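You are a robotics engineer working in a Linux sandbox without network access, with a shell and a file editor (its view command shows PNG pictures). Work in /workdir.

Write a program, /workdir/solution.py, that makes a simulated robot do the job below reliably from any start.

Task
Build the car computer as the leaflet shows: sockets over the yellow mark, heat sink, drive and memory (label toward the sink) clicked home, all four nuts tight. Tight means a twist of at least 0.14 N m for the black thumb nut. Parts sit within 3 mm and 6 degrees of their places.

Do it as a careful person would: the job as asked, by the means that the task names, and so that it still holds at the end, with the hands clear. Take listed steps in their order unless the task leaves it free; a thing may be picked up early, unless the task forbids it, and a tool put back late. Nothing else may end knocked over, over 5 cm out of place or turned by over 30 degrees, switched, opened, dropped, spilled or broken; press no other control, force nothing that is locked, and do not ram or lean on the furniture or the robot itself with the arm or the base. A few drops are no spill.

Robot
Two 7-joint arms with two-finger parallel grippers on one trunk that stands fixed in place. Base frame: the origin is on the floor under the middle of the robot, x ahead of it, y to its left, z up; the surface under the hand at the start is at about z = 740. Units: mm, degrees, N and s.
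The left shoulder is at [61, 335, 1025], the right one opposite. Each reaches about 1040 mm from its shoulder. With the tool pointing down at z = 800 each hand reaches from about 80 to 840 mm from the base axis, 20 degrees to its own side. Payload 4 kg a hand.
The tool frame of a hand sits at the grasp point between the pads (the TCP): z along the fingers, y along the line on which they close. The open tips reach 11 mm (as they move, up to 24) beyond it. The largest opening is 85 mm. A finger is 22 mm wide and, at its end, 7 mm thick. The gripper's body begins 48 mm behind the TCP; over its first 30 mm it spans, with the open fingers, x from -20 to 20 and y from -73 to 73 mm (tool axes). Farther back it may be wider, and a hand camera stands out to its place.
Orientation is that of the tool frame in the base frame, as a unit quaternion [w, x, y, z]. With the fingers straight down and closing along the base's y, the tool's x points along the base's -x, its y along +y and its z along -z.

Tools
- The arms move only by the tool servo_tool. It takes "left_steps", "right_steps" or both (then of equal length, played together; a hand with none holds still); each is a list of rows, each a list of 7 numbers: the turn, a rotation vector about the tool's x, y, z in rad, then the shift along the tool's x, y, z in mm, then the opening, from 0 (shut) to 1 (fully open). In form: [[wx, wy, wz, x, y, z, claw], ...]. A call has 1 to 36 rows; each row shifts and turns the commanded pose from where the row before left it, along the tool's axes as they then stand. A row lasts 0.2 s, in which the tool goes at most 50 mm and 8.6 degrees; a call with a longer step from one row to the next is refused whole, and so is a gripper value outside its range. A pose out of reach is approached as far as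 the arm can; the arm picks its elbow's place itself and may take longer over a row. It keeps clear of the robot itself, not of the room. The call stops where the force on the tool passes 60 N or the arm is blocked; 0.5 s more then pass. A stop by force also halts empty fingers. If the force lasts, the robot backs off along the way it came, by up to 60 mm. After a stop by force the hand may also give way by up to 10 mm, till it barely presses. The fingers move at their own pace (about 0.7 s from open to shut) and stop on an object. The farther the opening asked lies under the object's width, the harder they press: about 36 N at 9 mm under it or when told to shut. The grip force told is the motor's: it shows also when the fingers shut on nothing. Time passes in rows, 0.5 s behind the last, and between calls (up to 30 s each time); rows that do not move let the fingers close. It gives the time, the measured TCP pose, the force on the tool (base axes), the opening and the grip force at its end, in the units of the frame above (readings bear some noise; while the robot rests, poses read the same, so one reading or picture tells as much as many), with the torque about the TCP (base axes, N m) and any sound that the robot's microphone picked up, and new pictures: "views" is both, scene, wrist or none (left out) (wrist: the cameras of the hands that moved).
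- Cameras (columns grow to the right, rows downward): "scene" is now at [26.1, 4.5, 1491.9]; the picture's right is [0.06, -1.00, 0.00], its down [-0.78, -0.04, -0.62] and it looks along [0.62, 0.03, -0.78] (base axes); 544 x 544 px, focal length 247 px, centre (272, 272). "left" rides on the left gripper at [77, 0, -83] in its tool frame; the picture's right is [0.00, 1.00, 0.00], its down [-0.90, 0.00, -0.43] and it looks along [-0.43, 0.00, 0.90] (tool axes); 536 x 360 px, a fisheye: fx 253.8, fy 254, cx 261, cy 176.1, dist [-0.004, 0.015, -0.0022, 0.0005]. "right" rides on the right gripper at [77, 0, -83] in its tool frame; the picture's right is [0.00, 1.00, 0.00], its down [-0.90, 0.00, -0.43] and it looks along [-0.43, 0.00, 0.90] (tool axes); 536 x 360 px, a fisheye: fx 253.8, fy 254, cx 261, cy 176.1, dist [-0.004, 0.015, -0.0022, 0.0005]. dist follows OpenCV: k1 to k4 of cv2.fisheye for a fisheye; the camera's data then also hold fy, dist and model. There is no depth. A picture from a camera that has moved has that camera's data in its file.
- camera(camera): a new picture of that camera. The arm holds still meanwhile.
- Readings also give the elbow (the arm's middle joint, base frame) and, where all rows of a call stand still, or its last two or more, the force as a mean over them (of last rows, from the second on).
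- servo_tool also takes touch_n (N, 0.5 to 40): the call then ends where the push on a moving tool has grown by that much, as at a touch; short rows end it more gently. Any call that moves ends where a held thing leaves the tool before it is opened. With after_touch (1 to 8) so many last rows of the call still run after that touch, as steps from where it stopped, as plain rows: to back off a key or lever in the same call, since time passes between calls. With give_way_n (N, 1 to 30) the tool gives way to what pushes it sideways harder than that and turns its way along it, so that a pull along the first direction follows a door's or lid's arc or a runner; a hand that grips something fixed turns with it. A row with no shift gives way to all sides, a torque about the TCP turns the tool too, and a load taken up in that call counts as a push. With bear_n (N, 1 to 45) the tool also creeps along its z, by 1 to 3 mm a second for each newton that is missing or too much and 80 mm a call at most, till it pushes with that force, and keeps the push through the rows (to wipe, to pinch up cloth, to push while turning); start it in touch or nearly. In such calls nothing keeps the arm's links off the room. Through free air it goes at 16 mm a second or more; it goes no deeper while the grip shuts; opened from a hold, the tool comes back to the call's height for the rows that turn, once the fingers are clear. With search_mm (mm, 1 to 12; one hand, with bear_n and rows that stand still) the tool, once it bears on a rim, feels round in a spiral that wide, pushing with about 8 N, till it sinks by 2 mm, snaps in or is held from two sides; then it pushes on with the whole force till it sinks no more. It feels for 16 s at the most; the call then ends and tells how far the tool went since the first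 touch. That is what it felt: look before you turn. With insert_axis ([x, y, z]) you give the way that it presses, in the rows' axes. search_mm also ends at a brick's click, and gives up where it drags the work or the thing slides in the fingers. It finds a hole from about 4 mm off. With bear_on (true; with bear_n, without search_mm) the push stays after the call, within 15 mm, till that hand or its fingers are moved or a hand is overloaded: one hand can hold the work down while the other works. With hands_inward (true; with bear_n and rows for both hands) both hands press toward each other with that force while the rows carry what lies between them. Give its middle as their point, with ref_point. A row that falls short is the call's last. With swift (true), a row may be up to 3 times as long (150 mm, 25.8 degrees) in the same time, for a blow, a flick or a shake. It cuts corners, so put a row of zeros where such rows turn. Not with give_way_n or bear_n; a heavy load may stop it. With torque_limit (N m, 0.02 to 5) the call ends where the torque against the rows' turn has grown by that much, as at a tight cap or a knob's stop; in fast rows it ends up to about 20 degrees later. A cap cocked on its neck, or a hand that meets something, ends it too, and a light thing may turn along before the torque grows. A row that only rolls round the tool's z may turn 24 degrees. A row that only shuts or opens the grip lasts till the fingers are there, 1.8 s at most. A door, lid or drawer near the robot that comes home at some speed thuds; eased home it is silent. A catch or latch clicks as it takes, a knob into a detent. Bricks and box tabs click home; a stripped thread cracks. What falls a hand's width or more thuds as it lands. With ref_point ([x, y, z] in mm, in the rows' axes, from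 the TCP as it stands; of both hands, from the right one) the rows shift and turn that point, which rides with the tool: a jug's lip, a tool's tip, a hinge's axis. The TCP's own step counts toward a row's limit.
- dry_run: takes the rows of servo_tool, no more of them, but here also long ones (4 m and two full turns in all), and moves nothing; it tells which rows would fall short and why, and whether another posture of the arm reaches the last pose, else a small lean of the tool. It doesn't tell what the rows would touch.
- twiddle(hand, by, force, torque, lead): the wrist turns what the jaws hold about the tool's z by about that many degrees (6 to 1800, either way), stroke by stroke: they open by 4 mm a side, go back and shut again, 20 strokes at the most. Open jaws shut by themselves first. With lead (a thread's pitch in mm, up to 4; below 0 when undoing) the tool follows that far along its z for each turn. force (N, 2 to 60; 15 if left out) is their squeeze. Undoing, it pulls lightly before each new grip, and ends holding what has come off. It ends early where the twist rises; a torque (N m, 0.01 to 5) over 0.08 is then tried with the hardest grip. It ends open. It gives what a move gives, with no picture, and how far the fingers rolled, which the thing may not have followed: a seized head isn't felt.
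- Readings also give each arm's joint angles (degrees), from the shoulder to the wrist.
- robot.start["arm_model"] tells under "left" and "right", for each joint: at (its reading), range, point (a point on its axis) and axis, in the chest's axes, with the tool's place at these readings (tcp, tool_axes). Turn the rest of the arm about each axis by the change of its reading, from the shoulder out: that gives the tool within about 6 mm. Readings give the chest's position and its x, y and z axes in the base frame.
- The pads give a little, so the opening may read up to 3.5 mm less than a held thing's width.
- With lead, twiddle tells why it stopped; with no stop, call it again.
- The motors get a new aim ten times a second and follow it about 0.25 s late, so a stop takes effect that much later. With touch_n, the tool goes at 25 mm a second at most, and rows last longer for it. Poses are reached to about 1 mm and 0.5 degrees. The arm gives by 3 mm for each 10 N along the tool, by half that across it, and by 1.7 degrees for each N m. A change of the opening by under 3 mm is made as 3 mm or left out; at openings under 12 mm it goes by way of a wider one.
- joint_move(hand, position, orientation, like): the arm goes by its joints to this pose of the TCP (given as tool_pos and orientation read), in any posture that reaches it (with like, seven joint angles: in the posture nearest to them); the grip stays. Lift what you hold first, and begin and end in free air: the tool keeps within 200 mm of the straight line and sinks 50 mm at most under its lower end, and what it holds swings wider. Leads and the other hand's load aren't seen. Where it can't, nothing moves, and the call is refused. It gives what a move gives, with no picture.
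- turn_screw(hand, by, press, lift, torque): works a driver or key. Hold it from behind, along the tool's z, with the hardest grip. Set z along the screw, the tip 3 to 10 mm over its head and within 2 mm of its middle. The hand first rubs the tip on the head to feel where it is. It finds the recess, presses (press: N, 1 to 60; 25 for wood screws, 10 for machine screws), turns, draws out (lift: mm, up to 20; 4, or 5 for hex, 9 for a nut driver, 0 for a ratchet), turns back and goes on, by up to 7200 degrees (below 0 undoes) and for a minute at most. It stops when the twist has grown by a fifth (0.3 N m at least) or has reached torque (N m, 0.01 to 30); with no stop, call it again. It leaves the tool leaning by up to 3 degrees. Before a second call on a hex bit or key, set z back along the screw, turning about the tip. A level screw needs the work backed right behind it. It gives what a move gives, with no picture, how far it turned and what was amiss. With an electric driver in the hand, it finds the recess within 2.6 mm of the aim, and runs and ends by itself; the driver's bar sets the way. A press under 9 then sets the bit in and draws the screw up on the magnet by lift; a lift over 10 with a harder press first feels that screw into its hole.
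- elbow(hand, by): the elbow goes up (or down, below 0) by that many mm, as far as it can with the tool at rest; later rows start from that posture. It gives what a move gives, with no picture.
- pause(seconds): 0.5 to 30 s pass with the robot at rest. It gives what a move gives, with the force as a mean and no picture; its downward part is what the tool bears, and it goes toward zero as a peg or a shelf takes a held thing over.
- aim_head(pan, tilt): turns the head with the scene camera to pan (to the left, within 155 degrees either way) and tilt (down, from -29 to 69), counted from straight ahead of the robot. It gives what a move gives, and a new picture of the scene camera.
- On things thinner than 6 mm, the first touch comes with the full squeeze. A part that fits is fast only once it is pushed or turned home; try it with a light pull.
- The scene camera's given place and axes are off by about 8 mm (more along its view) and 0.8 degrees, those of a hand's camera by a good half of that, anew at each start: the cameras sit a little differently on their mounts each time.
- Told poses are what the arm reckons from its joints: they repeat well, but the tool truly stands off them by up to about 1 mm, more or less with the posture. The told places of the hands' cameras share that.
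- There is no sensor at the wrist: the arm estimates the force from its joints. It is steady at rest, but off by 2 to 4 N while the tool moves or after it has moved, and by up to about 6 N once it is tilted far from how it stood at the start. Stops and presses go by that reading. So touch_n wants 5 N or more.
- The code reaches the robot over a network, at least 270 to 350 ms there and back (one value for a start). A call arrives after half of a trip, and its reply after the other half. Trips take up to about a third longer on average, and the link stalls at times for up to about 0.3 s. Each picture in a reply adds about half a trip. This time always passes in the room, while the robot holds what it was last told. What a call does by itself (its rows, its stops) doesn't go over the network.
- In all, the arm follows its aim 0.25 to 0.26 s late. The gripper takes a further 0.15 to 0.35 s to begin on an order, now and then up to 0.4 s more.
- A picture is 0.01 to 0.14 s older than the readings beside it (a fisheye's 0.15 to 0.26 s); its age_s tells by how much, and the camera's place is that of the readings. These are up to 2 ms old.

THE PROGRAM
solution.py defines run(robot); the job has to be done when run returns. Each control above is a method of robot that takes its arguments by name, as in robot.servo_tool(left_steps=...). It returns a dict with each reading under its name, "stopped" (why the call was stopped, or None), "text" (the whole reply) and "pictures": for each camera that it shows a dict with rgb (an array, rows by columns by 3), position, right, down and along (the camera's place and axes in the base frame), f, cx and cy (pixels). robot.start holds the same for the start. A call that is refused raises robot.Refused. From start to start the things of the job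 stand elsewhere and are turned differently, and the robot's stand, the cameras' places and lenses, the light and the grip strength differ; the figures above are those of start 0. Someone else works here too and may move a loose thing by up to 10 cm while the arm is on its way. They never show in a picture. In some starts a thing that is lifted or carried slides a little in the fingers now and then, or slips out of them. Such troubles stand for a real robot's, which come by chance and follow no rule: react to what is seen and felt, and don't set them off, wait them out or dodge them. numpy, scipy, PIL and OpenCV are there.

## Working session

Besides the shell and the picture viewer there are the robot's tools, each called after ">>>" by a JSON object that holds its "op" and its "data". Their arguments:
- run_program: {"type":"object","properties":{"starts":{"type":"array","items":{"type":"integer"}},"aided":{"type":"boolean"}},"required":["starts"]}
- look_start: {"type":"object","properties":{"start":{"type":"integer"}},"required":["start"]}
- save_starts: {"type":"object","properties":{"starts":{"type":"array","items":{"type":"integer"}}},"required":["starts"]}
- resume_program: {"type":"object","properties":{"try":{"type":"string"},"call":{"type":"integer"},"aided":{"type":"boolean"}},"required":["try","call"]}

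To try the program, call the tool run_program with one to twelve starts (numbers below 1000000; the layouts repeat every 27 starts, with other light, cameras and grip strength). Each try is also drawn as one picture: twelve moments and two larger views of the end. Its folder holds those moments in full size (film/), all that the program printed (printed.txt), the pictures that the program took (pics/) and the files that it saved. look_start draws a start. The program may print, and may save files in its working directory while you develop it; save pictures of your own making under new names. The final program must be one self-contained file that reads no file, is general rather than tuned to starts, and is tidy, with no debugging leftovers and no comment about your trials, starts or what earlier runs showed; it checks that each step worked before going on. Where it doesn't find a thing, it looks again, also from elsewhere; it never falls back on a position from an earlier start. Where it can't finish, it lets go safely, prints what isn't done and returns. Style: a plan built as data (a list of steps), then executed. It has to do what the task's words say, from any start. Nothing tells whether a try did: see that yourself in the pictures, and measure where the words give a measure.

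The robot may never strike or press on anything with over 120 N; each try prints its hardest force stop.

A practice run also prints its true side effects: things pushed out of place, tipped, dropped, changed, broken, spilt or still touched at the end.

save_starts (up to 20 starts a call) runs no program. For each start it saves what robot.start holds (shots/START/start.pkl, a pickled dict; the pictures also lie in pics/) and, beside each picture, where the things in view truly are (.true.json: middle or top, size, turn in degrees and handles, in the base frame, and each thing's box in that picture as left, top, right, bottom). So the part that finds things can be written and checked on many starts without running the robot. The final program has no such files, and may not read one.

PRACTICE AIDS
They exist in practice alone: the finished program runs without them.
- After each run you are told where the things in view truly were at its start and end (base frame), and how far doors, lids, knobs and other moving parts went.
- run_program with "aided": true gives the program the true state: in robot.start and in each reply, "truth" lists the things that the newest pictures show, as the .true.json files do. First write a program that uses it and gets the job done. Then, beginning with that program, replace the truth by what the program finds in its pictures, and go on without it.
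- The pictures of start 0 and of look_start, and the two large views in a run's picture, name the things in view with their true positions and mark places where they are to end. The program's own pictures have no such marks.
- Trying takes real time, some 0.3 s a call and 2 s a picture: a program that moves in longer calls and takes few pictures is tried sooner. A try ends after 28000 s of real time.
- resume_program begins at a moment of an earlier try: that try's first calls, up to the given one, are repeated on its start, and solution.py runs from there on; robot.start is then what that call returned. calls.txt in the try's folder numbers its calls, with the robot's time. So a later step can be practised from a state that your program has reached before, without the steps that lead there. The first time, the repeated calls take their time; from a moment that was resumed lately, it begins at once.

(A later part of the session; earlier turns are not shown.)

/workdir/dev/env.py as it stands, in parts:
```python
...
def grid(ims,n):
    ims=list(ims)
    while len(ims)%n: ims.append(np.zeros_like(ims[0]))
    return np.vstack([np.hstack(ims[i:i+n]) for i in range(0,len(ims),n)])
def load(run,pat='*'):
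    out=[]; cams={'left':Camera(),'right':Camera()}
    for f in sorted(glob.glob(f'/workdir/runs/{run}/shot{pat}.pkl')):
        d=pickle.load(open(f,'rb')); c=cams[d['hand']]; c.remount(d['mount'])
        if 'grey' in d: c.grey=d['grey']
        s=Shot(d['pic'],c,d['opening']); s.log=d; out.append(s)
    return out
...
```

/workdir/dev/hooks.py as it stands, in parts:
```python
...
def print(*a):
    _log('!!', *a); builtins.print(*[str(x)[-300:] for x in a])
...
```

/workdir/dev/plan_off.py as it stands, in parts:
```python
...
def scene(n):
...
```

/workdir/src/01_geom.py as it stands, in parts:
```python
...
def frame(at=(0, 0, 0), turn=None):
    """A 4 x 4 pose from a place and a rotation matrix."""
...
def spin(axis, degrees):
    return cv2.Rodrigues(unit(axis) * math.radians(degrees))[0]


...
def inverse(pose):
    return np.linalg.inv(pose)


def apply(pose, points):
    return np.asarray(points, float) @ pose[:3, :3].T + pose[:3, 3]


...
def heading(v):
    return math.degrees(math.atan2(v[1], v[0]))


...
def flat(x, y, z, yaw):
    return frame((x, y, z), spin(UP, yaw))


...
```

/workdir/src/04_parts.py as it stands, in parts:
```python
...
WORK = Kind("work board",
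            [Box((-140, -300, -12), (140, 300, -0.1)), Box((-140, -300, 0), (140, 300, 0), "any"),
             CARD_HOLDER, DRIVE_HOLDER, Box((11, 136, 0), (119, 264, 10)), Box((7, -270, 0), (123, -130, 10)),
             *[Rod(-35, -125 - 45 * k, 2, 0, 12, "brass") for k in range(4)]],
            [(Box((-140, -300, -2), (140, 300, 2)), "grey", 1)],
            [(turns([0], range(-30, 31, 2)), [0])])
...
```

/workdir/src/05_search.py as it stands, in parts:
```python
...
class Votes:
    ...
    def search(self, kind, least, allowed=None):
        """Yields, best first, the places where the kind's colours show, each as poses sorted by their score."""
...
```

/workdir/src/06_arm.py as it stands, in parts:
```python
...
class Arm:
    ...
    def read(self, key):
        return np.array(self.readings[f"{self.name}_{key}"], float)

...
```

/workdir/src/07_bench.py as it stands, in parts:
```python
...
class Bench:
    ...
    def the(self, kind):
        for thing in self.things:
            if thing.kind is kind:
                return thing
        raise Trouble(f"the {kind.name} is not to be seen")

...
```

View /workdir/runs/014_start4/film.png

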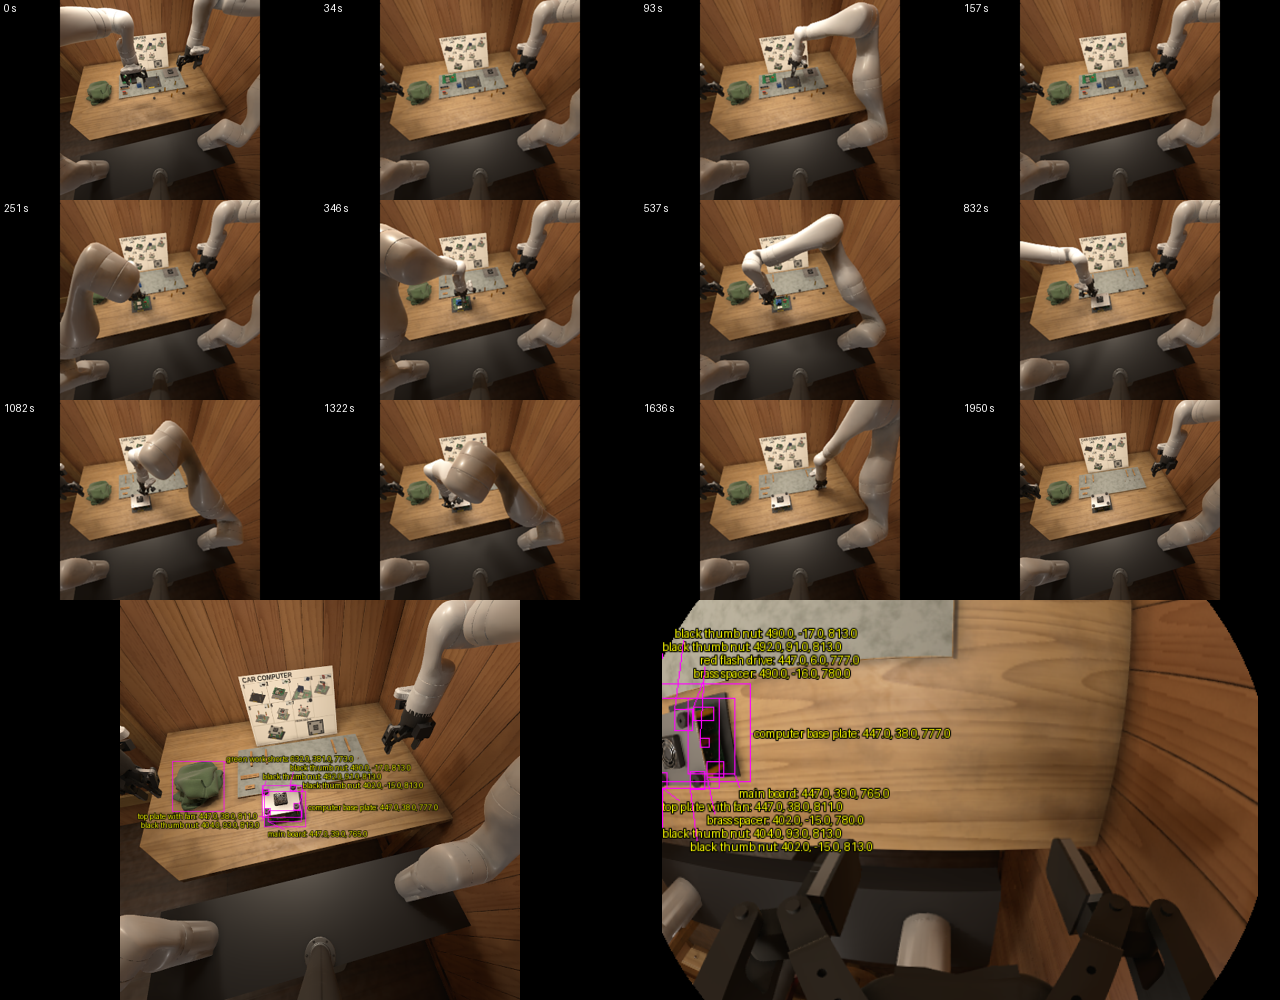

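```bash
cd /workdir; for s in 8 20 23; do echo "## $s"; grep -B2 -A1 'blocked' runs/014_start$s/log.txt | grep -E 'PICK|TEXT|servo' | cut -c1-330 | head -14; done
```

```text
## 8
[501|1077]  PICK right thumb nut cost 72 (616.1,-300.4,749.7 y133.6 t89.7) -> (497.7,-198.0,752.0 y120.0 t0.0) lean 60,30 grasp [ -0.  -14.2  28.6]
[502|1080]   r servo 15 [ 597.7 -316.9  872.3] r49 l16 e1352 F [-0.3  0.4 -2.1] w33.9 stopped in row 6 (right hand): the arm was blocked (upper arm on something outside); the commanded pose is now
[502|1080]      TEXT [-26.8  39.4 -33.9  94.5  14.5  40.4  35. ] ["right joints allow a turn about the tool's z of: [270.0, -180.0]", 'the right upper arm leant on something, up to 40 N', 'stops so far: 1']
[508|1089]  PICK right thumb nut cost 74 (616.3,-300.3,749.2 y134.1 t89.8) -> (497.7,-198.0,752.0 y120.0 t0.0) lean 60,30 grasp [ -0.  -14.2  28.6]
[509|1093]   r servo 15 [ 596.4 -317.6  871.5] r49 l17 e1354 F [-1.   0.3 -1.4] w33.9 stopped in row 6 (right hand): the arm was blocked (upper arm on something outside); the commanded pose is now
[509|1093]      TEXT [-27.   39.  -33.2  95.5  12.9  39.   37. ] ["right joints allow a turn about the tool's z of: [270.0, -180.0]", 'the right upper arm leant on something, up to 41 N', 'stops so far: 2']
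[515|1102]  PICK right thumb nut cost 74 (615.9,-300.3,749.2 y134.3 t89.7) -> (497.7,-198.0,752.0 y120.0 t0.0) lean 60,30 grasp [ -0.  -14.2  28.6]
[516|1106]   r servo 15 [ 596.4 -316.   871.8] r50 l18 e1356 F [-1.6  0.3 -1.6] w33.6 stopped in row 6 (right hand): the arm was blocked (upper arm on something outside); the commanded pose is now
[516|1106]      TEXT [-27.3  38.7 -32.6  96.1  10.5  37.9  39.1] ["right joints allow a turn about the tool's z of: [270.0, -180.0]", 'the right upper arm leant on something, up to 42 N', 'stops so far: 3']
[522|1115]  PICK right thumb nut cost 73 (616.3,-300.1,749.6 y134.7 t89.8) -> (497.7,-198.0,752.0 y120.0 t0.0) lean 60,30 grasp [ -0.  -14.2  28.6]
[523|1119]   r servo 15 [ 595.2 -318.1  872. ] r51 l19 e1358 F [-0.2  0.1  0.3] w34.6 stopped in row 6 (right hand): the arm was blocked (upper arm on something outside); the commanded pose is now
[523|1119]      TEXT [-27.7  38.  -31.3  97.5   6.8  35.8  43.3] ["right joints allow a turn about the tool's z of: [270.0, -180.0]", 'the right upper arm leant on something, up to 43 N', 'stops so far: 4']
[529|1128]  PICK right thumb nut cost 74 (616.2,-300.2,749.4 y134.5 t89.8) -> (497.7,-198.0,752.0 y120.0 t0.0) lean 60,30 grasp [ -0.  -14.2  28.6]
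[530|1132]   r servo 15 [ 595.8 -317.1  872.2] r52 l21 e1363 F [-1.3  0.  -0.5] w34.6 stopped in row 6 (right hand): the arm was blocked (upper arm on something outside); the commanded pose is now
## 20
[486|1430]  PICK right thumb nut cost 98 (471.2,-288.1,749.4 y144.4 t89.8) -> (497.4,-119.0,752.0 y90.0 t0.0) lean 60,30 grasp [ -0.  -14.2  28.6]
[487|1434]   r servo 16 [ 453.6 -311.   874.2] r63 l23 e1407 F [-1.   0.8 -0.2] w34.4 stopped in row 7 (right hand): the arm was blocked (upper arm on something outside); the commanded pose is now
[487|1434]      TEXT [-38.3  25.  -31.4 123.  -18.9  26.5  76.9] ["right joints allow a turn about the tool's z of: [290.0, -190.0]", 'the right upper arm leant on something, up to 55 N', 'hardest press of base, trunk or arm so far: 34 N', 'stops so far: 1']
[493|1444]  PICK right thumb nut cost 98 (471.2,-288.1,749.5 y144.1 t89.8) -> (497.4,-119.0,752.0 y90.0 t0.0) lean 60,30 grasp [ -0.  -14.2  28.6]
[494|1449]   r servo 16 [ 452.3 -309.2  872.8] r64 l24 e1407 F [-0.1  0.8 -0.2] w34.0 stopped in row 7 (right hand): the arm was blocked (upper arm on something outside); the commanded pose is now
[494|1449]      TEXT [-38.6  25.  -31.3 123.9 -21.6  25.5  79.9] ["right joints allow a turn about the tool's z of: [290.0, -190.0]", 'the right upper arm leant on something, up to 53 N', 'hardest press of base, trunk or arm so far: 38 N', 'stops so far: 2']
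[500|1458]  PICK right thumb nut cost 97 (471.3,-288.1,749.7 y144.2 t89.8) -> (497.4,-119.0,752.0 y90.0 t0.0) lean 60,30 grasp [ -0.  -14.2  28.6]
[501|1464]   r servo 16 [ 452.  -311.4  872.3] r64 l24 e1407 F [-1.2  1.2 -0.2] w34.0 stopped in row 7 (right hand): the arm was blocked (upper arm on something outside); the commanded pose is now
[501|1464]      TEXT [-38.9  25.1 -30.7 124.  -22.8  25.8  81.9] ["right joints allow a turn about the tool's z of: [300.0, -190.0]", 'the right upper arm leant on something, up to 50 N', 'hardest press of base, trunk or arm so far: 38 N', 'stops so far: 3']
[507|1473]  PICK right thumb nut cost 97 (471.3,-288.1,749.8 y144.1 t89.6) -> (497.4,-119.0,752.0 y90.0 t0.0) lean 60,30 grasp [ -0.  -14.2  28.6]
[508|1478]   r servo 16 [ 452.5 -310.6  872.3] r64 l25 e1407 F [-1.   0.4 -0.1] w33.6 stopped in row 7 (right hand): the arm was blocked (upper arm on something outside); the commanded pose is now
[508|1478]      TEXT [-38.5  25.1 -30.3 124.  -23.9  25.6  82.7] ["right joints allow a turn about the tool's z of: [300.0, -190.0]", 'the right upper arm leant on something, up to 53 N', 'hardest press of base, trunk or arm so far: 38 N', 'stops so far: 4']
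[514|1488]  PICK right thumb nut cost 96 (471.2,-288.2,750.0 y144.4 t89.8) -> (497.4,-119.0,752.0 y90.0 t0.0) lean 60,30 grasp [ -0.  -14.2  28.6]
[515|1493]   r servo 16 [ 452.9 -311.1  873.5] r65 l25 e1407 F [-3.   0.6  0. ] w34.0 stopped in row 8 (right hand): the arm was blocked (upper arm on something outside); the commanded pose is now
## 23
[762|1799]   r servo 1 [ 490.4 -154.3  769.4] r-41 l30 e1258 F [-1.2 -0.9 -0.4] w21.1 
[763|1801]   r servo 4 [ 490.5 -154.5  783.1] r-41 l30 e1266 F [-1.3  0.8 -1.1] w21.1 
[764|1807]   r servo 30 [601.  -84.7 886.8] r56 l57 e1214 F [-0.2 11.1 11.1] w21.1 stopped in row 26 (right hand): the arm was blocked (upper arm on something outside); the commanded pose is no
[764|1807]      TEXT [-36.2  64.1 -63.9 110.9 -56.1  -1.6 123.7] ["right joints allow a turn about the tool's z of: [340.0, -200.0]", 'the right upper arm leant on something, up to 66 N', 'hardest press of base, trunk or arm so far: 42 N', 'stops so far: 1']
[782|1843]   r servo 1 [ 490.5 -153.8  768.2] r-40 l30 e1254 F [ 0.3  0.5 -0.2] w21.1 
[783|1845]   r servo 4 [ 490.2 -153.6  782.1] r-40 l30 e1262 F [-2.4  0.4 -0.5] w21.1 
[784|1851]   r servo 30 [600.8 -97.  875.8] r54 l56 e1219 F [-0.9 -5.3 -4.9] w21.1 stopped in row 26 (right hand): the arm was blocked (upper arm on something outside); the commanded pose is no
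[784|1851]      TEXT [-36.   63.2 -61.9 111.  -58.   -1.3 122.6] ["right joints allow a turn about the tool's z of: [340.0, -280.0]", 'the right upper arm leant on something, up to 32 N', 'hardest press of base, trunk or arm so far: 42 N', 'stops so far: 2']
[803|1888]   r servo 1 [ 492.6 -154.3  768.5] r-40 l30 e1254 F [-1.2  0.9 -0.2] w21.1 
[804|1890]   r servo 4 [ 492.6 -154.3  782.7] r-40 l30 e1262 F [-1.8  0.5 -1.4] w21.1 
[805|1896]   r servo 30 [601.1 -85.5 884.5] r56 l57 e1212 F [-1.9  8.3  8. ] w21.1 stopped in row 26 (right hand): the arm was blocked (upper arm on something outside); the commanded pose is no
[805|1896]      TEXT [-36.   64.3 -64.1 111.2 -52.7  -2.8 120.6] ["right joints allow a turn about the tool's z of: [340.0, -200.0]", 'the right upper arm leant on something, up to 61 N', 'hardest press of base, trunk or arm so far: 42 N', 'stops so far: 3']
[825|1935]   r servo 1 [ 491.1 -152.8  768. ] r-40 l30 e1253 F [-2.2  0.5  0.8] w21.1 
[826|1936]   r servo 4 [ 491.  -152.9  782.3] r-40 l30 e1262 F [-2.1  0.7 -1.5] w21.1 
```

```bash
cd /workdir; ls shots | tr '\n' ' '; python3 - <<'E'
import pickle,numpy as np,json
np.set_printoptions(suppress=True,precision=3,linewidth=200)
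d=pickle.load(open('shots/4/start.pkl','rb'))
print(d.keys())
for h in ('left','right'):
    m=d['arm_model'][h]
    for k,v in m.items(): print(h,k,np.array(v).tolist())
print(d['chest position'],d['chest axes'])
import glob
print(glob.glob('shots/4/pics/*'))
t=json.load(open(glob.glob('shots/4/pics/*scene.true.json')[0]))
print(type(t)); print(json.dumps(t)[:1500])
E
```

```text
0 1 10 11 12 13 14 15 16 17 18 19 2 20 21 22 23 24 25 26 3 4 5 6 7 8 9 dict_keys(['stopped', 'text', 't', 'left_tool_pos', 'left_orientation', 'left_ft_force', 'left_wrist_torque', 'left_grip_width', 'left_finger_force', 'left_joint angles', 'left_elbow', 'right_tool_pos', 'right_orientation', 'right_ft_force', 'right_wrist_torque', 'right_grip_width', 'right_finger_force', 'right_joint angles', 'right_elbow', 'chest position', 'chest axes', 'head pan, tilt', 'pictures', 'arm_model'])
left at [34.56, 28.24, -3.51, 78.93, 1.76, 72.89, 141.78]
left range [[-175.0, 175.0], [-126.0, 126.0], [-175.0, 175.0], [2.0, 145.0], [-175.0, 175.0], [-117.0, 117.0], [-175.0, 175.0]]
left point [[60.0, 330.0, -128.4], [63.0, 334.4, 0.0], [148.7, 283.2, 185.3], [226.8, 221.7, 370.9], [379.5, 93.6, 309.7], [459.0, 30.9, 278.5], [458.9, 30.8, 111.0]]
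left axis [[0.0, 0.0, -1.0], [0.5672, 0.8236, 0.0], [0.3897, -0.2684, 0.8809], [0.6106, 0.7914, -0.029], [0.7514, -0.5905, -0.2944], [0.618, 0.7862, 0.0003], [0.0, 0.0004, -1.0]]
left slides [False, False, False, False, False, False, False]
left tcp [458.8, 30.9, -31.0]
left tool_axes [[-1.0, -0.001, 0.0], [-0.001, 1.0, 0.0004], [0.0, 0.0004, -1.0]]
right at [-43.55, 37.48, -85.52, 90.8, 37.47, 86.63, 136.61]
right range [[-175.0, 175.0], [-126.0, 126.0], [-175.0, 175.0], [2.0, 145.0], [-175.0, 175.0], [-117.0, 117.0], [-175.0, 175.0]]
right point [[60.0, -330.0, -128.4], [56.3, -333.9, 0.0], [144.7, -426.7, 166.9], [234.2, -511.1, 337.8], [382.1, -364.3, 329.4], [458.8, -291.6, 323.2], [458.8, -291.5, 155.7]]
right axis [[0.0, 0.0, 1.0], [0.689, 0.7248, 0.0], [-0.4411, 0.4192, -0.7935], [-0.5196, 0.6017, 0.6067], [-0.7255, -0.6857, 0.0586], [-0.6869, 0.7268, -0.0008], [-0.0007, 0.0004, 1.0]]
right slides [False, False, False, False, False, False, False]
right tcp [458.9, -291.6, 13.7]
right tool_axes [[-1.0, 0.0002, -0.0007], [0.0002, 1.0, -0.0004], [0.0007, -0.0004, -1.0]]
[-0.0, 0.2, 1024.9] [[1.0, 0.0004, 0.0], [-0.0004, 1.0, 0.0], [0.0, 0.0, 1.0]]
['shots/4/pics/000_scene.png', 'shots/4/pics/000_left.json', 'shots/4/pics/000_left.png', 'shots/4/pics/000_scene.json', 'shots/4/pics/000_scene.true.json', 'shots/4/pics/000_right.true.json', 'shots/4/pics/000_right.png', 'shots/4/pics/000_left.true.json', 'shots/4/pics/000_right.json']
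<class 'dict'>
{"time_s": 0.0, "things": [{"name": "computer base plate", "centre": [648.0, -83.0, 789.0], "size": [160.0, 136.0, 74.0], "yaw": -91.0, "tilt": 0, "foot_top_z": [752.0, 826.0], "box": [224, 197, 277, 243]}, {"name": "main board", "centre": [738.0, 115.0, 771.0], "size": [128.0, 109.0, 18.0], "yaw": -91.0, "tilt": 0, "foot_top_z": [762.0, 780.0], "box": [170, 204, 207, 228]}, {"name": "top plate with fan", "centre": [728.0, -285.0, 771.0], "size": [140.0, 116.0, 18.0], "yaw": -91.0, "tilt": 0, "foot_top_z": [762.0, 780.0], "handles": [[728.0, -285.0, 773.0]], "box": [278, 183, 323, 211]}, {"name": "brass spacer", "centre": [461.0, -220.0, 762.0], "size": [12.0, 12.0, 45.0], "yaw": 120.0, "tilt": 0, "foot_top_z": [740.0, 785.0], "box": [301, 254, 307, 265]}, {"name": "brass spacer", "centre": [498.0, -281.0, 762.0], "size": [12.0, 12.0, 45.0], "yaw": 175.0, "tilt": 0, "foot_top_z": [740.0, 785.0], "box": [316, 241, 322, 252]}, {"name": "brass spacer", "centre": [528.0, -177.0, 774.0], "size": [12.0, 12.0, 45.0], "yaw": 57.0, "tilt": 0, "foot_top_z": [752.0, 797.0], "box": [283, 237, 287, 249]}, {"name": "brass spacer", "centre": [575.0, -285.0, 774.0], "size": [12.0, 12.0, 45.0], "yaw": -108.0, "tilt": 0, "foot_top_z": [752.0, 797.0], "box": [311, 220, 316, 232]}, {"name": "blue heat sink", "centre": [633.0, 34.0, 765.0], "size": [40.0, 40.0, 26.0], "yaw": 4.0, "tilt": 0, "foot_top_z": [752.0, 778.0], "box": [208, 223, 223, 240]}, {"name": "blue memory card", "centre": [634.0, 
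```

```bash
cd /workdir; cat dev/plan_off.py; head -c 1500 runs/014_start8/calls.txt; for s in 4 8 20 23; do grep -m2 'work board' runs/014_start$s/log.txt | tail -1; done
```

```text
exec(open('/workdir/dev/env.py').read())
import json
class Fake:
    class Refused(Exception): pass
def scene(n):
    r=Fake(); r.start=pickle.load(open(f'/workdir/shots/{n}/start.pkl','rb')); job=Job(r); B=job.bench
    T={}
    for f in glob.glob(f'/workdir/shots/{n}/pics/*.true.json'):
        for t in json.load(open(f))['things']: T[(t['name'],tuple(t.get('centre',())))]=t
    for t in T.values():
        K=[k for k in KINDS if NAMES[k.name]==t['name']]
        if not K: continue
        K=K[0]; z=t['foot_top_z'][0]; c=t['centre']; tl=t['tilt']; R=spin(UP,t['yaw']+90)
        if tl in(90,180): R=R@spin((0,1,0),tl); z=740 if z<746 else 752
        elif tl:
            w=[u for u in T.values() if u['name']=='main board'][0]['centre']; wx,wy=w[0]-64,w[1]-200
            out=(-1,0,0) if abs(c[0]-(wx-140))<abs(abs(c[1]-wy)-300) else (0,np.sign(c[1]-wy),0)
            R=spin(np.cross(UP,out),tl)@R; z=740
        if K is WORK: continue
        th=Thing(K,K.resting(R,np.array([c[0],c[1],z])),1.2); B.things.append(th)
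    b=B.the(BOARD).pose; B.things.append(Thing(WORK,b@frame((-64,-200,752-b[2,3]))))
    return job
if __name__=='__main__':
  for n in map(int,sys.argv[1:]) if sys.argv[1:] else range(27):
    job=scene(n); B=job.bench; P=job.planner; t0=time.time(); base=B.the(BASE); o=[f"{n}: base {base.middle[:2].round()} y{heading(base.pose[:3,0]):.0f} lack {P.shortfall(base.pose[None])[0]:.0f}"]
    way=next(filter(None,(P.best_way(base,base.pose,BASE.grasps,[s]) for s in itertools.islice(P.sites(),25))),None)
    if way:
        way.arm.held=inverse(way.grasp.pose); path=P.low_path(way); o.append(f"-> {way.goal[:3,3].round()} {way.arm.name[0]}{way.cost:.0f} h{(path[1]@way.arm.held)[2,3]-way.goal[2,3]:.0f} lack {P.shortfall(way.goal[None])[0]:.0f}"); base.pose=way.goal
    base.fitted=True
    for st in PLAN[2:]:
        seat=job.seat(st); s=st.name[:2]+':'
        try:
          for i in range(5):
            arm,th=job.choose(st); way,fin=P.route(th,seat); th.pose=way.goal
            ln=[angle_between(-UP,(p@way.grasp.pose)[:3,2]) for p in (way.start,way.goal)]
            s+=f"{way.arm.name[0].upper()}{way.cost:.0f}"+(f"({ln[0]:.0f},{ln[1]:.0f})" if max(ln)>3 else '')
            if fin: th.pose=seat; th.fitted=True; break
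            s+='>'
        except Trouble as e: s+='FAIL'; th.pose=seat; th.fitted=True
        o.append(s)
    print(*o,f'{time.time()-t0:.0f}s',flush=True)
1 5.5 s servo_tool
2 11.2 s servo_tool
3 12.2 s servo_tool
4 12.5 s camera
5 14.5 s servo_tool
6 15.5 s servo_tool
7 15.8 s camera
8 17.9 s servo_tool
9 18.9 s servo_tool
10 19.3 s camera
11 21.7 s servo_tool
12 22.7 s servo_tool
13 23.1 s camera
14 25.1 s servo_tool
15 26.1 s servo_tool
16 26.4 s camera
17 28.4 s servo_tool
18 29.5 s servo_tool
19 29.8 s camera
20 32.4 s servo_tool
21 34.1 s servo_tool
22 35.1 s servo_tool
23 35.5 s camera
24 37.5 s servo_tool
25 38.6 s servo_tool
26 38.9 s camera
27 40.9 s servo_tool
28 42.1 s servo_tool
29 42.4 s camera
30 44.8 s servo_tool
31 45.8 s servo_tool
32 46.1 s camera
33 48.5 s servo_tool
34 49.5 s servo_tool
35 49.9 s camera
36 51.9 s servo_tool
37 52.9 s servo_tool
38 53.2 s camera
39 64.9 s servo_tool
40 66.0 s servo_tool
41 66.4 s camera
42 69.4 s servo_tool
43 70.5 s servo_tool
44 71.0 s camera
45 74.0 s servo_tool
46 75.0 s servo_tool
47 75.4 s camera
48 78.0 s servo_tool
49 79.1 s servo_tool
50 79.4 s camera
51 82.1 s servo_tool
52 83.2 s servo_tool
53 83.5 s camera
54 86.5 s servo_tool
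55 87.5 s servo_tool
56 87.9 s camera
57 90.9 s servo_tool
58 91.9 s servo_tool
59 92.2 s camera
60 96.7 s servo_tool
61 100.8 s servo_tool
62 101.8 s servo_tool
63 102.1 s camera
64 105.1 s servo_tool
65 106.2 s servo_tool
66 106.5 s camera
67 109.6 s servo_tool
68 110.6 s servo_tool
69 110.9 s camera
70 113.6 s servo_tool
71 114.6 s servo_tool
72 114.9 s camera
73 117.5 s servo_tool
74 118.5 s servo_tool
75 118.9 s camera
76 121.9 s servo[81|130]        work board(668.6,-83.6,750.3 y-1.2 t0.3) m1.14 vs[1,0,-3 y-91.0 T0]
[81|127]        work board(607.8,21.9,751.1 y-0.0 t0.2) m1.23 vs[-0,-0,-2 y-90.0 T0]
[81|126]        work board(607.2,21.2,750.9 y0.1 t0.1) m1.00 vs[-1,-1,-2 y-90.0 T0]
[81|130]        work board(708.1,-77.4,750.5 y0.1 t0.2) m1.17 vs[0,1,-2 y-90.0 T0]
```

```bash
cd /workdir; cat > dev/fk.py <<'E'
exec(open('/workdir/dev/env.py').read())
import re
def chain(model,chest,q):
    P=np.array(model['point'],float); A=np.array(model['axis'],float); T=np.eye(4); pts=[]
    for p,a,q0,qq in zip(P,A,model['at'],q):
        pts.append(apply(T,p)); T=T@frame(p,spin(a,qq-q0))@frame(-p)
    tcp=apply(T,np.array(model['tcp'])); R=T[:3,:3]@np.array(model['tool_axes']).T
    return np.array(pts+[tcp])+chest,R
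if __name__=='__main__':
  W={4:(668.6,-83.6,-1.2),8:(607.8,21.9,0),20:(607.2,21.2,0.1),23:(708.1,-77.4,0.1)}
  np.set_printoptions(precision=0)
  for s,(wx,wy,wa) in W.items():
    d=pickle.load(open(f'/workdir/shots/{s}/start.pkl','rb')); back=inverse(flat(wx,wy,0,wa))
    L=open(f'/workdir/runs/014_start{s}/log.txt').read().splitlines()
    for a,b in zip(L,L[1:]):
        if 'blocked' in a and 'TEXT' in b and '!!' not in a:
            q=[float(x) for x in re.search(r'TEXT \[([^\]]*)\]',b).group(1).split()]
            pts,R=chain(d['arm_model']['right'],np.array(d['chest position']),q)
            print(s,re.search(r'\((\w+ ?\w*) on',a).group(1),'elbow',pts[3],'wrist',pts[5],'tcp',pts[7],'| work y: elbow',apply(back,pts[3])[1].round(),'wrist',apply(back,pts[5])[1].round())
E
python3 dev/fk.py
```

```text
4 forearm elbow [ 305. -455. 1344.] wrist [ 508. -574. 1136.] tcp [ 535. -411.  874.] | work y: elbow -379.0 wrist -494.0
4 forearm elbow [ 306. -459. 1341.] wrist [ 514. -574. 1135.] tcp [ 539. -394.  885.] | work y: elbow -383.0 wrist -494.0
8 upper arm elbow [ 293. -455. 1352.] wrist [ 537. -376. 1170.] tcp [ 599. -316.  873.] | work y: elbow -477.0 wrist -398.0
8 upper arm elbow [ 291. -455. 1354.] wrist [ 533. -380. 1168.] tcp [ 597. -317.  872.] | work y: elbow -477.0 wrist -401.0
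8 upper arm elbow [ 289. -455. 1355.] wrist [ 530. -384. 1167.] tcp [ 597. -316.  872.] | work y: elbow -477.0 wrist -406.0
8 upper arm elbow [ 284. -455. 1358.] wrist [ 523. -391. 1164.] tcp [ 596. -318.  872.] | work y: elbow -477.0 wrist -413.0
8 upper arm elbow [ 282. -447. 1363.] wrist [ 517. -396. 1161.] tcp [ 597. -317.  873.] | work y: elbow -469.0 wrist -418.0
20 upper arm elbow [ 193. -443. 1407.] wrist [ 383. -411. 1159.] tcp [ 454. -311.  874.] | work y: elbow -464.0 wrist -431.0
20 upper arm elbow [ 193. -444. 1407.] wrist [ 379. -411. 1156.] tcp [ 453. -309.  874.] | work y: elbow -464.0 wrist -432.0
20 upper arm elbow [ 193. -445. 1407.] wrist [ 378. -416. 1154.] tcp [ 451. -311.  873.] | work y: elbow -465.0 wrist -437.0
20 upper arm elbow [ 194. -444. 1407.] wrist [ 378. -415. 1154.] tcp [ 453. -310.  873.] | work y: elbow -464.0 wrist -436.0
20 upper arm elbow [ 194. -443. 1407.] wrist [ 378. -417. 1154.] tcp [ 453. -310.  874.] | work y: elbow -464.0 wrist -438.0
23 upper arm elbow [ 358. -559. 1214.] wrist [ 478. -317. 1054.] tcp [601. -87. 887.] | work y: elbow -481.0 wrist -239.0
23 upper arm elbow [ 357. -556. 1220.] wrist [ 478. -321. 1051.] tcp [601. -97. 876.] | work y: elbow -478.0 wrist -243.0
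23 upper arm elbow [ 359. -559. 1213.] wrist [ 476. -314. 1053.] tcp [601. -87. 884.] | work y: elbow -481.0 wrist -236.0
23 upper arm elbow [ 357. -558. 1217.] wrist [ 478. -321. 1050.] tcp [601. -95. 878.] | work y: elbow -480.0 wrist -244.0Traceback (most recent call last):
  File "/workdir/dev/fk.py", line 19, in <module>
    print(s,re.search(r'\((\w+ ?\w*) on',a).group(1),'elbow',pts[3],'wrist',pts[5],'tcp',pts[7],'| work y: elbow',apply(back,pts[3])[1].round(),'wrist',apply(back,pts[5])[1].round())
            ^^^^^^^^^^^^^^^^^^^^^^^^^^^^^^^^^^^^^
AttributeError: 'NoneType' object has no attribute 'group'
```

View /workdir/runs/014_start8/film.png

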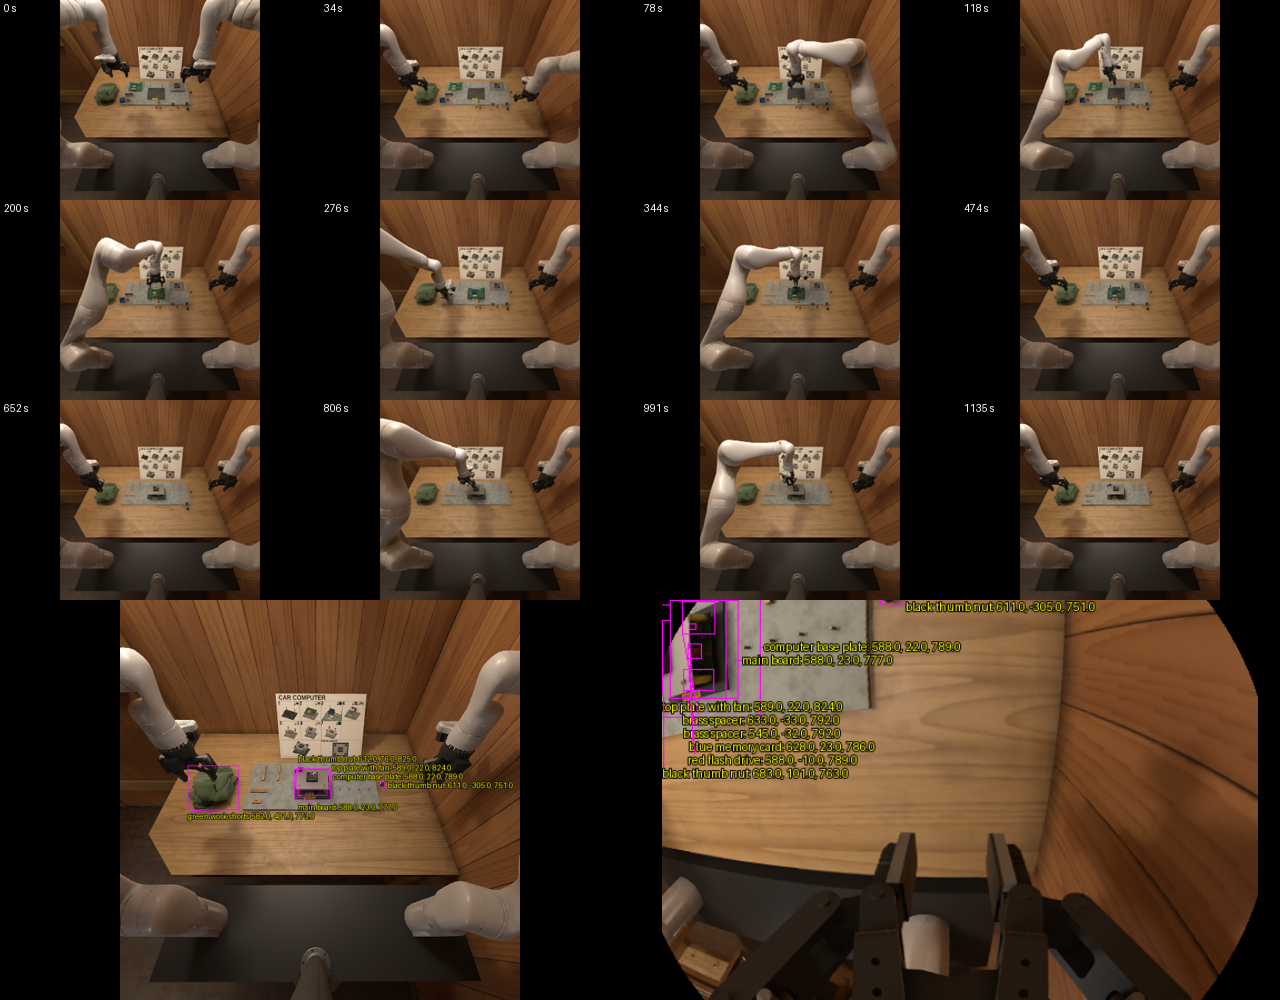

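```bash
cd /workdir; cat > dev/wall.py <<'E'
exec(open('/workdir/dev/plan_off.py').read().split("if __name__")[0])
ims=[]
for n in range(27):
    job=scene(n); W=job.bench.the(WORK).pose; p=job.arms[0].readings['pictures']['scene']
    im=np.ascontiguousarray(np.asarray(p['rgb'],np.uint8)[:,:,::-1]); im=cv2.resize(im,None,fx=2,fy=2)
    def pr(P):
        P=apply(W,P)-p['position']; z=P@np.array(p['along']); return np.c_[P@np.array(p['right'])/z*p['f']+p['cx'],P@np.array(p['down'])/z*p['f']+p['cy']]*2
    for line in ([(-408,-540,-12),(300,-540,-12),(300,600,-12)],[(-408,-540,-12),(-408,500,-12)],[(-140,-300,0),(140,-300,0),(140,300,0),(-140,300,0),(-140,-300,0)]):
        cv2.polylines(im,[pr(np.array(line,float)).astype(np.int32)],False,(255,255,0),1,cv2.LINE_AA)
    im=cv2.resize(im[160:760,60:1060],(500,300),interpolation=cv2.INTER_AREA)
    cv2.putText(im,f"{n} {W[0,3]:.0f},{W[1,3]:.0f} {heading(W[:3,0]):.0f}",(5,20),0,0.6,(255,255,255),2)
    ims.append(im)
cv2.imwrite('/tmp/wall_a.png',grid(ims[:15],3)); cv2.imwrite('/tmp/wall_b.png',grid(ims[15:],3))
E
python3 dev/wall.py
```

```text
(no output)
```

View /tmp/wall_a.png

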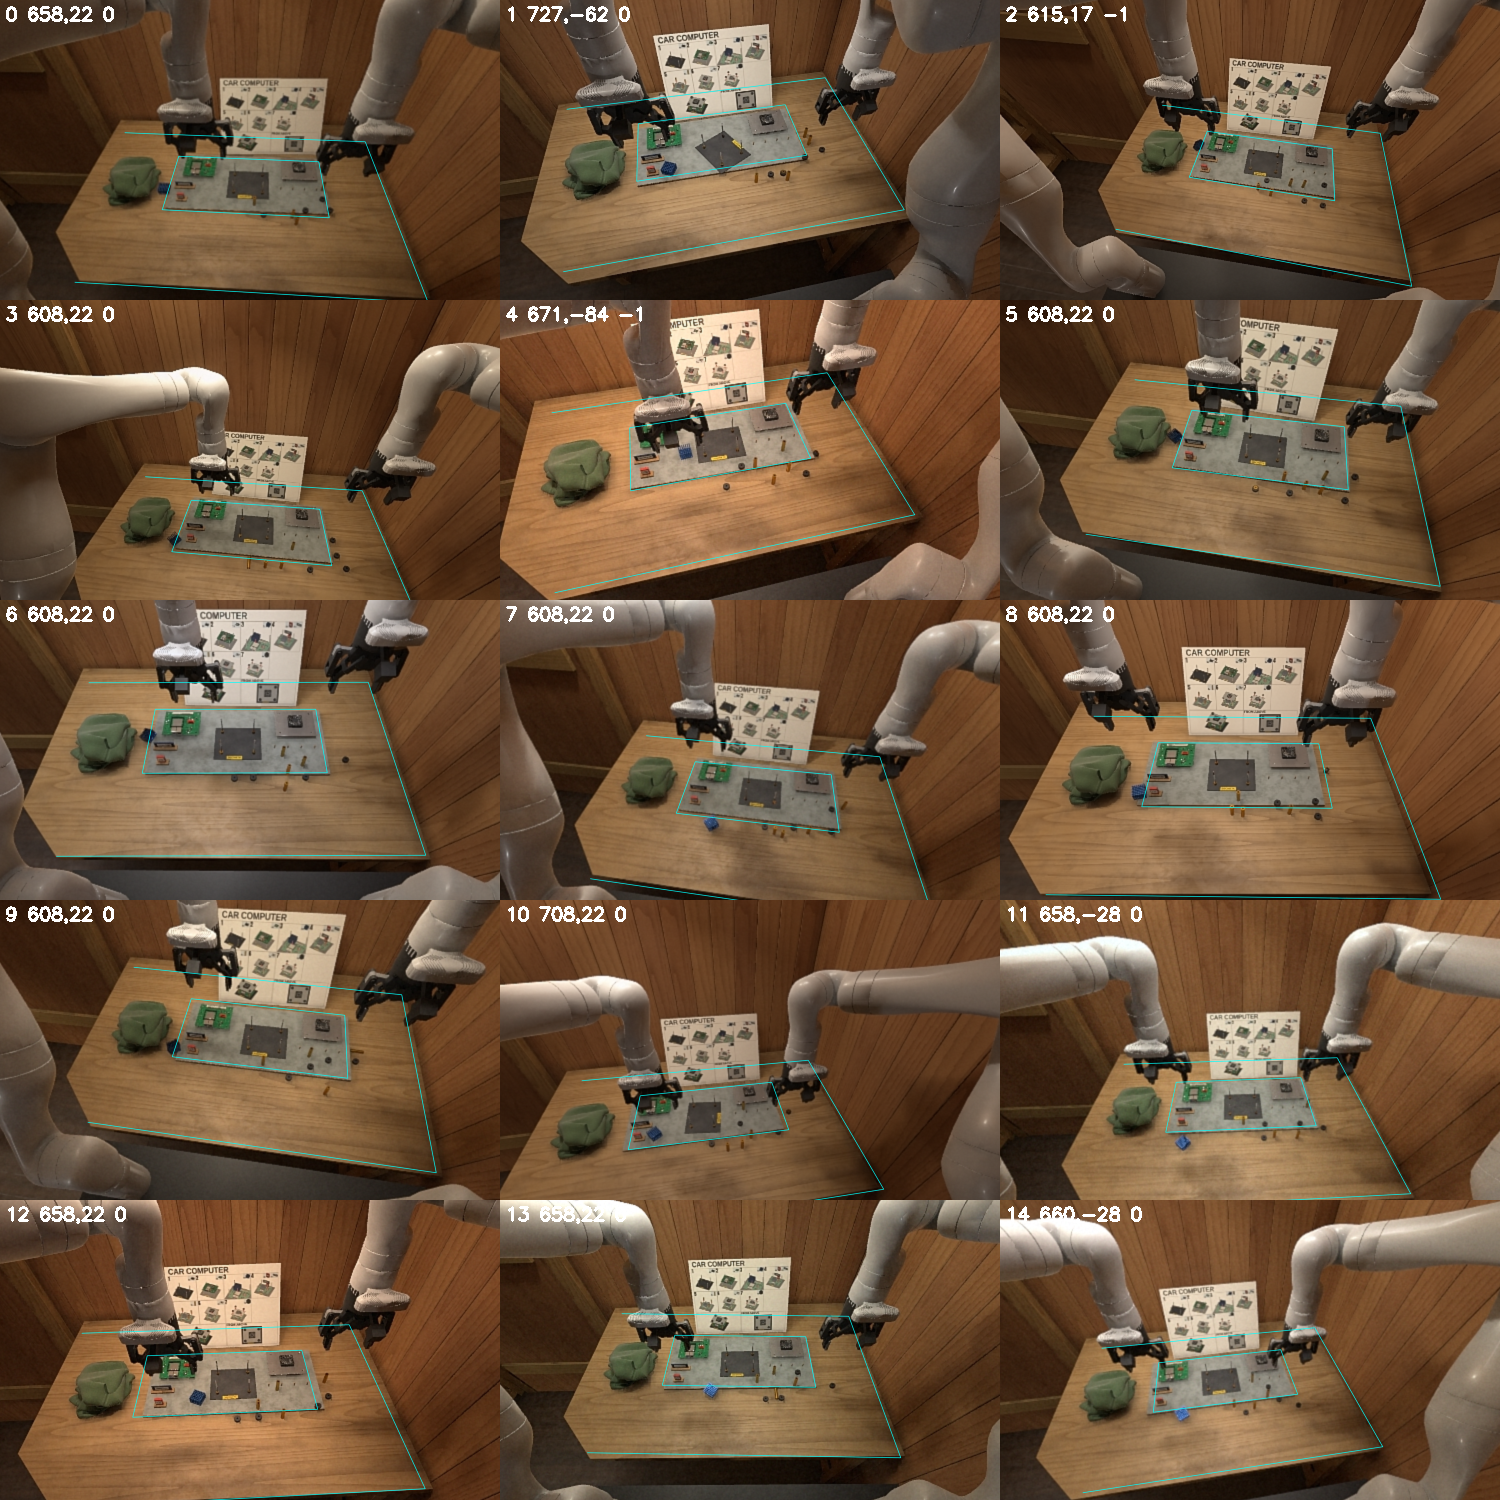

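```bash
cd /workdir; awk '/begin nut 1/,/begin nut 3/' runs/014_start8/log.txt | cut -c1-230 | head -75
```

```text
[338|601] === begin nut 1
[345|614]  refresh #89,90 cpu 1.8 thumb nut(469.5,-122.9,751.6 y-6.4 t0.0) m1.05 vs[1,1,0 y115.0 T0] | loose {'he': 0, 'sp': 0, 'th': 4}
[345|614]  route final=True cpu 0.1
[345|614]  PICK left thumb nut cost 6 (469.5,-122.9,751.6 y43.6 t0.0) -> (632.5,75.7,816.6 y70.2 t0.4) lean 0,0 grasp [ 0.   0.  28.2]
[346|620]   l servo 10 [ 469.8 -122.6  803. ] r1 l0 e1271 F [0.9 2.  1.7] w34.6 
[347|620]  measure #91 thumb nut True share 0.66 moved [ 0.1 -0.  -0.1] 0.1deg -> (469.6,-122.9,751.5 y43.6 t0.0)  vs[1,1,-0 y115.0 T0]
[348|621]   l servo 1 [ 470.  -122.5  793.4] r1 l0 e1268 F [0.4 0.9 2.5] w34.6 
[349|623]   l servo 4 touch_n=11 [ 469.8 -122.4  779.7] r1 l0 e1261 F [ 0.3  0.5 -0.2] w34.6 
[350|625]   l servo 1 [ 469.8 -122.3  779.7] r2 l0 e1261 F [-0.1  1.  -0.5] w21.8 
[351|626]   l servo 4 [ 469.8 -122.8  793.9] r2 l0 e1268 F [0.2 1.1 0.5] w21.8 
[352|630]   l servo 14 [631.7  76.5 876.5] r4 l0 e1287 F [0.5 1.2 0.5] w21.8 
[353|630]  hold #92 share 0.62 change [ 0.1  0.3 -0.2] [-0.3  0.   0. ] total [ 0.1  0.1 -0.3] [-0.3  0.   0. ]  vs[-0,2,-0 y141.0 T0]
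[353|630]  measure #92 top plate True share 0.63 moved [-1.   1.1  0.6] 0.4deg -> (587.8,22.6,817.1 y-0.2 t0.4)  vs[-1,1,-2 y-90.0 T0]
[354|632]   l servo 2 [632.5  76.1 860.2] r4 l0 e1280 F [1.2 0.6 1.6] w21.8 
[355|632]  hold #93 share 0.47 change [ 0.1  5.2 -7. ] [-5.2 -0.   0. ] total [ 0.2  5.2 -7.3] [-5.5  0.   0. ]  vs[-5,4,-8 y141.0 T1]
[355|632]  measure #93 top plate True share 0.73 moved [-0.   0.3  0.3] 0.1deg -> (587.8,22.9,817.5 y-0.2 t0.4)  vs[-1,1,-2 y-90.0 T0]
[356|634]   l servo 1 [639.8  73.6 864. ] r4 l6 e1244 F [-1.4  0.7  1. ] w21.8 
[356|634]  home [640.1  73.4 852.4]
[357|636]   l servo 7 touch_n=9 [640.2  73.  853.5] r4 l6 e1241 F [-0.1  1.2  2.6] w21.8 
[358|638]   l servo 5 bear_n=5 [640.5  72.9 853.3] r4 l6 e1240 F [-0.8  2.2  5.4] w21.8 
[359|639]   l servo 1 [640.1  73.2 850.9] r4 l6 e1240 F [0.6 1.2 1. ] w30.4 
[360|640]   l servo 1 [632.1  76.5 854.5] r4 l0 e1279 F [-0.4 -0.1 -0.3] w30.4 
[361|641]   l servo 1 [632.1  76.4 851.5] r4 l0 e1280 F [-1.6 -0.1 -0.1] w30.4 
[362|642]   l servo 1 [632.3  76.6 851.7] r4 l0 e1280 F [-1.8 -0.1 -0.1] w30.4 
[363|645]   l twidd 0 by=900 lead=0.7 torque=0.25 [631.9  77.3 852.1] r4 l0 e1281 F [-0.3  1.1  0.8] w0.0 the jaws are shut, and hold nothing fingers rolled: 0.0
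[363|645] !! nut 1: the nut came off its stud
[363|645]  recover
[364|646]   l servo 1 [631.9  77.3 852.2] r4 l0 e1281 F [-0.5  1.2  0.9] w9.9 
[372|660]  refresh #94,95 cpu 0.8 thumb nut(427.7,-248.0,738.6 y-3.7 t0.0) m1.36 vs[-0,-0,-1 y-69.0 T0] thumb nut(474.9,-245.1,750.6 y-2.3 t0.2) m1.13 vs[-0,-0,-1 y-69.0 T0] | loose {'he': 0, 'sp': 0, 'th': 4}
[372|660]  route final=True cpu 0.2
[372|660]  PICK right thumb nut cost 21 (427.7,-248.0,738.6 y106.3 t0.0) -> (632.0,76.7,817.6 y129.8 t0.4) lean 0,0 grasp [ 0.   0.  31.2]
[373|664]   r servo 10 [ 427.1 -248.4  789.7] r3 l0 e1371 F [-0.4  0.1 -0.6] w33.6 
[374|664]  measure #96 thumb nut True share 0.65 moved [ 0.1  0.  -0.1] 0.0deg -> (427.7,-248.0,738.5 y106.3 t0.1)  vs[-0,-0,-1 y-69.0 T0]
[375|666]   r servo 1 [ 427.2 -247.3  780.4] r3 l0 e1366 F [-1.5 -0.1 -0.5] w33.6 
[376|667]   r servo 1 [ 427.9 -248.6  780.8] r3 l0 e1366 F [-2.4 -0.4 -0.3] w33.6 
[377|668]   r servo 3 touch_n=11 [ 427.4 -248.1  769.3] r3 l0 e1360 F [-1.7 -0.3  0.8] w33.6 
[378|670]   r servo 1 [ 427.5 -248.3  769.7] r3 l0 e1360 F [-1.7 -0.4  1.3] w22.1 
[379|672]   r servo 4 [ 427.5 -248.2  783.7] r3 l0 e1368 F [-1.  -0.1  0.6] w22.1 
[380|676]   r servo 19 [633.5  76.4 879.6] r4 l1 e1177 F [0.1 0.5 0.1] w22.1 
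[381|676]  hold #97 share 0.76 change [ 0.   1.3 -3.2] [-4.4 -0.1  0. ] total [ 0.   0.9 -3.2] [-4.4 -0.1  0. ]  vs[-1,-2,-4 y-46.0 T1]
[381|676]  measure #97 top plate True share 0.92 moved [ 1.6 -1.2  0. ] 0.3deg -> (589.3,21.8,817.5 y0.0 t0.4)  vs[0,-0,-2 y-90.0 T0]
[382|678]   r servo 2 [633.4  77.  870.1] r4 l2 e1122 F [-1.1 -0.8 -1. ] w22.1 
[383|678]  hold #98 share 0.67 change [-0.   0.1 -0.1] [ 0.1 -0.   0. ] total [ 0.   1.1 -3.4] [-4.3 -0.1  0. ]  vs[-2,-2,-5 y-46.0 T2]
[383|678]  measure #98 top plate True share 0.82 moved [ 0.4 -0.2  0.1] 0.1deg -> (589.7,21.6,817.6 y0.2 t0.4)  vs[1,-0,-1 y-90.0 T0]
[384|680]   r servo 1 [634.4  76.9 869.8] r5 l3 e1124 F [-0.9  0.   0.5] w22.1 
[385|681]   r servo 1 [634.5  76.2 867.5] r5 l3 e1118 F [-0.7  0.8  0.5] w22.1 
[386|682]   r servo 1 [634.   75.7 867. ] r5 l3 e1126 F [-1.2  0.7  0.4] w22.1 
[386|682] !! nut 1: the right arm fell short
[386|682]  recover
[387|687]   r servo 20 [ 431.2 -247.1  793.3] r2 l4 e1363 F [0.1 0.3 0.7] w22.1 
[388|688]   r servo 1 [ 430.8 -246.9  782. ] r2 l4 e1358 F [0.9 0.  0.3] w22.1 
[389|690]   r servo 6 touch_n=9 [ 431.6 -247.2  771.8] r2 l4 e1352 F [-0.7  0.3  0.9] w22.1 
[390|692]   r servo 1 [ 432.5 -247.   771.8] r2 l4 e1351 F [-0.8  0.1  0.7] w30.7 
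[391|693]   r servo 2 [ 433.9 -246.9  784.9] r2 l4 e1358 F [-0.8 -0.8 -0.8] w30.7 
[392|694]   r servo 1 [ 433.8 -246.3  784.9] r2 l4 e1358 F [-0.8 -1.  -0.8] w30.7 
[393|696]   r servo 5 [ 437.7 -245.5  825.1] r2 l4 e1377 F [-1.3 -0.4 -0.1] w30.7 
[399|705]  refresh #99,100 cpu 0.7 thumb nut(428.6,-248.2,737.8 y1.9 t1.5) m1.35 vs[-1,-0,-2 y-69.0 T0] thumb nut(474.7,-245.0,750.5 y0.3 t0.2) m1.15 vs[-0,-0,-1 y-69.0 T0] | loose {'he': 0, 'sp': 0, 'th': 4}
[399|705]  route final=True cpu 0.2
[399|705]  PICK right thumb nut cost 26 (428.6,-248.2,737.8 y101.9 t1.5) -> (633.5,75.7,817.7 y130.2 t0.4) lean 2,0 grasp [ 0.   0.  31.2]
[400|709]   r servo 10 [ 428.8 -246.6  789.1] r-2 l1 e1370 F [-1.3 -0.9  0.2] w33.6 
[401|709]  measure #101 thumb nut True share 0.61 moved [-0.4 -0.2 -0.1] 0.1deg -> (428.3,-248.4,737.7 y102.0 t1.5)  vs[-2,-0,-2 y-69.0 T0]
[402|710]   r servo 1 [ 428.4 -246.7  779.5] r-2 l1 e1365 F [-1.3 -0.2  0.1] w33.6 
[403|712]   r servo 3 touch_n=11 [ 428.8 -247.6  769.2] r-2 l1 e1359 F [-0.8 -0.7  0.9] w33.6 
[404|714]   r servo 1 [ 428.9 -247.5  769.3] r-2 l1 e1359 F [-0.8 -0.8  1.1] w21.8 
[405|716]   r servo 4 [ 429.9 -247.3  784.2] r-2 l1 e1368 F [-1.2 -0.5 -0.8] w21.8 
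[406|720]   r servo 19 [634.4  75.6 876.9] r4 l0 e1175 F [-0.5 -0.1  0.3] w21.8 
[407|720]  hold #102 share 0.65 change [ 0.   0.4 -0.2] [-0.3  0.  -0. ] total [ 0.   0.7 -0.6] [-0.3  0.  -0. ]  vs[-1,-1,-3 y-41.0 T2]
[407|720]  measure #102 top plate True share 0.97 moved [0.1 0.2 0.1] 0.0deg -> (589.8,21.8,817.6 y0.1 t0.4)  vs[1,-0,-1 y-90.0 T0]
[408|722]   r servo 2 [634.7  75.6 864. ] r5 l0 e1175 F [-0.1 -0.4  2.2] w21.8 
[409|722]  hold #103 share 0.67 change [-0.  -0.3 -0.1] [-0.5 -0.   0. ] total [ 0.   0.4 -0.7] [-0.7 -0.  -0. ]  vs[-1,-0,-2 y-40.0 T2]
[409|722]  measure #103 top plate True share 0.83 moved [ 0.6 -0.   0.1] 0.3deg -> (590.3,21.8,817.7 y0.4 t0.4)  vs[1,-0,-1 y-90.0 T0]
[410|724]   r servo 1 [634.2  76.4 861.6] r5 l1 e1163 F [-0.4 -0.8  0.7] w21.8 
[410|724]  home [634.7  76.4 849.7]
[411|726]   r servo 7 touch_n=9 [634.7  76.4 855.2] r5 l1 e1163 F [-1.2 -1.6  5.9] w21.8 
[412|728]   r servo 5 bear_n=5 [634.6  76.4 855.3] r5 l1 e1164 F [ 0.5 -0.9  4.5] w21.8 
```

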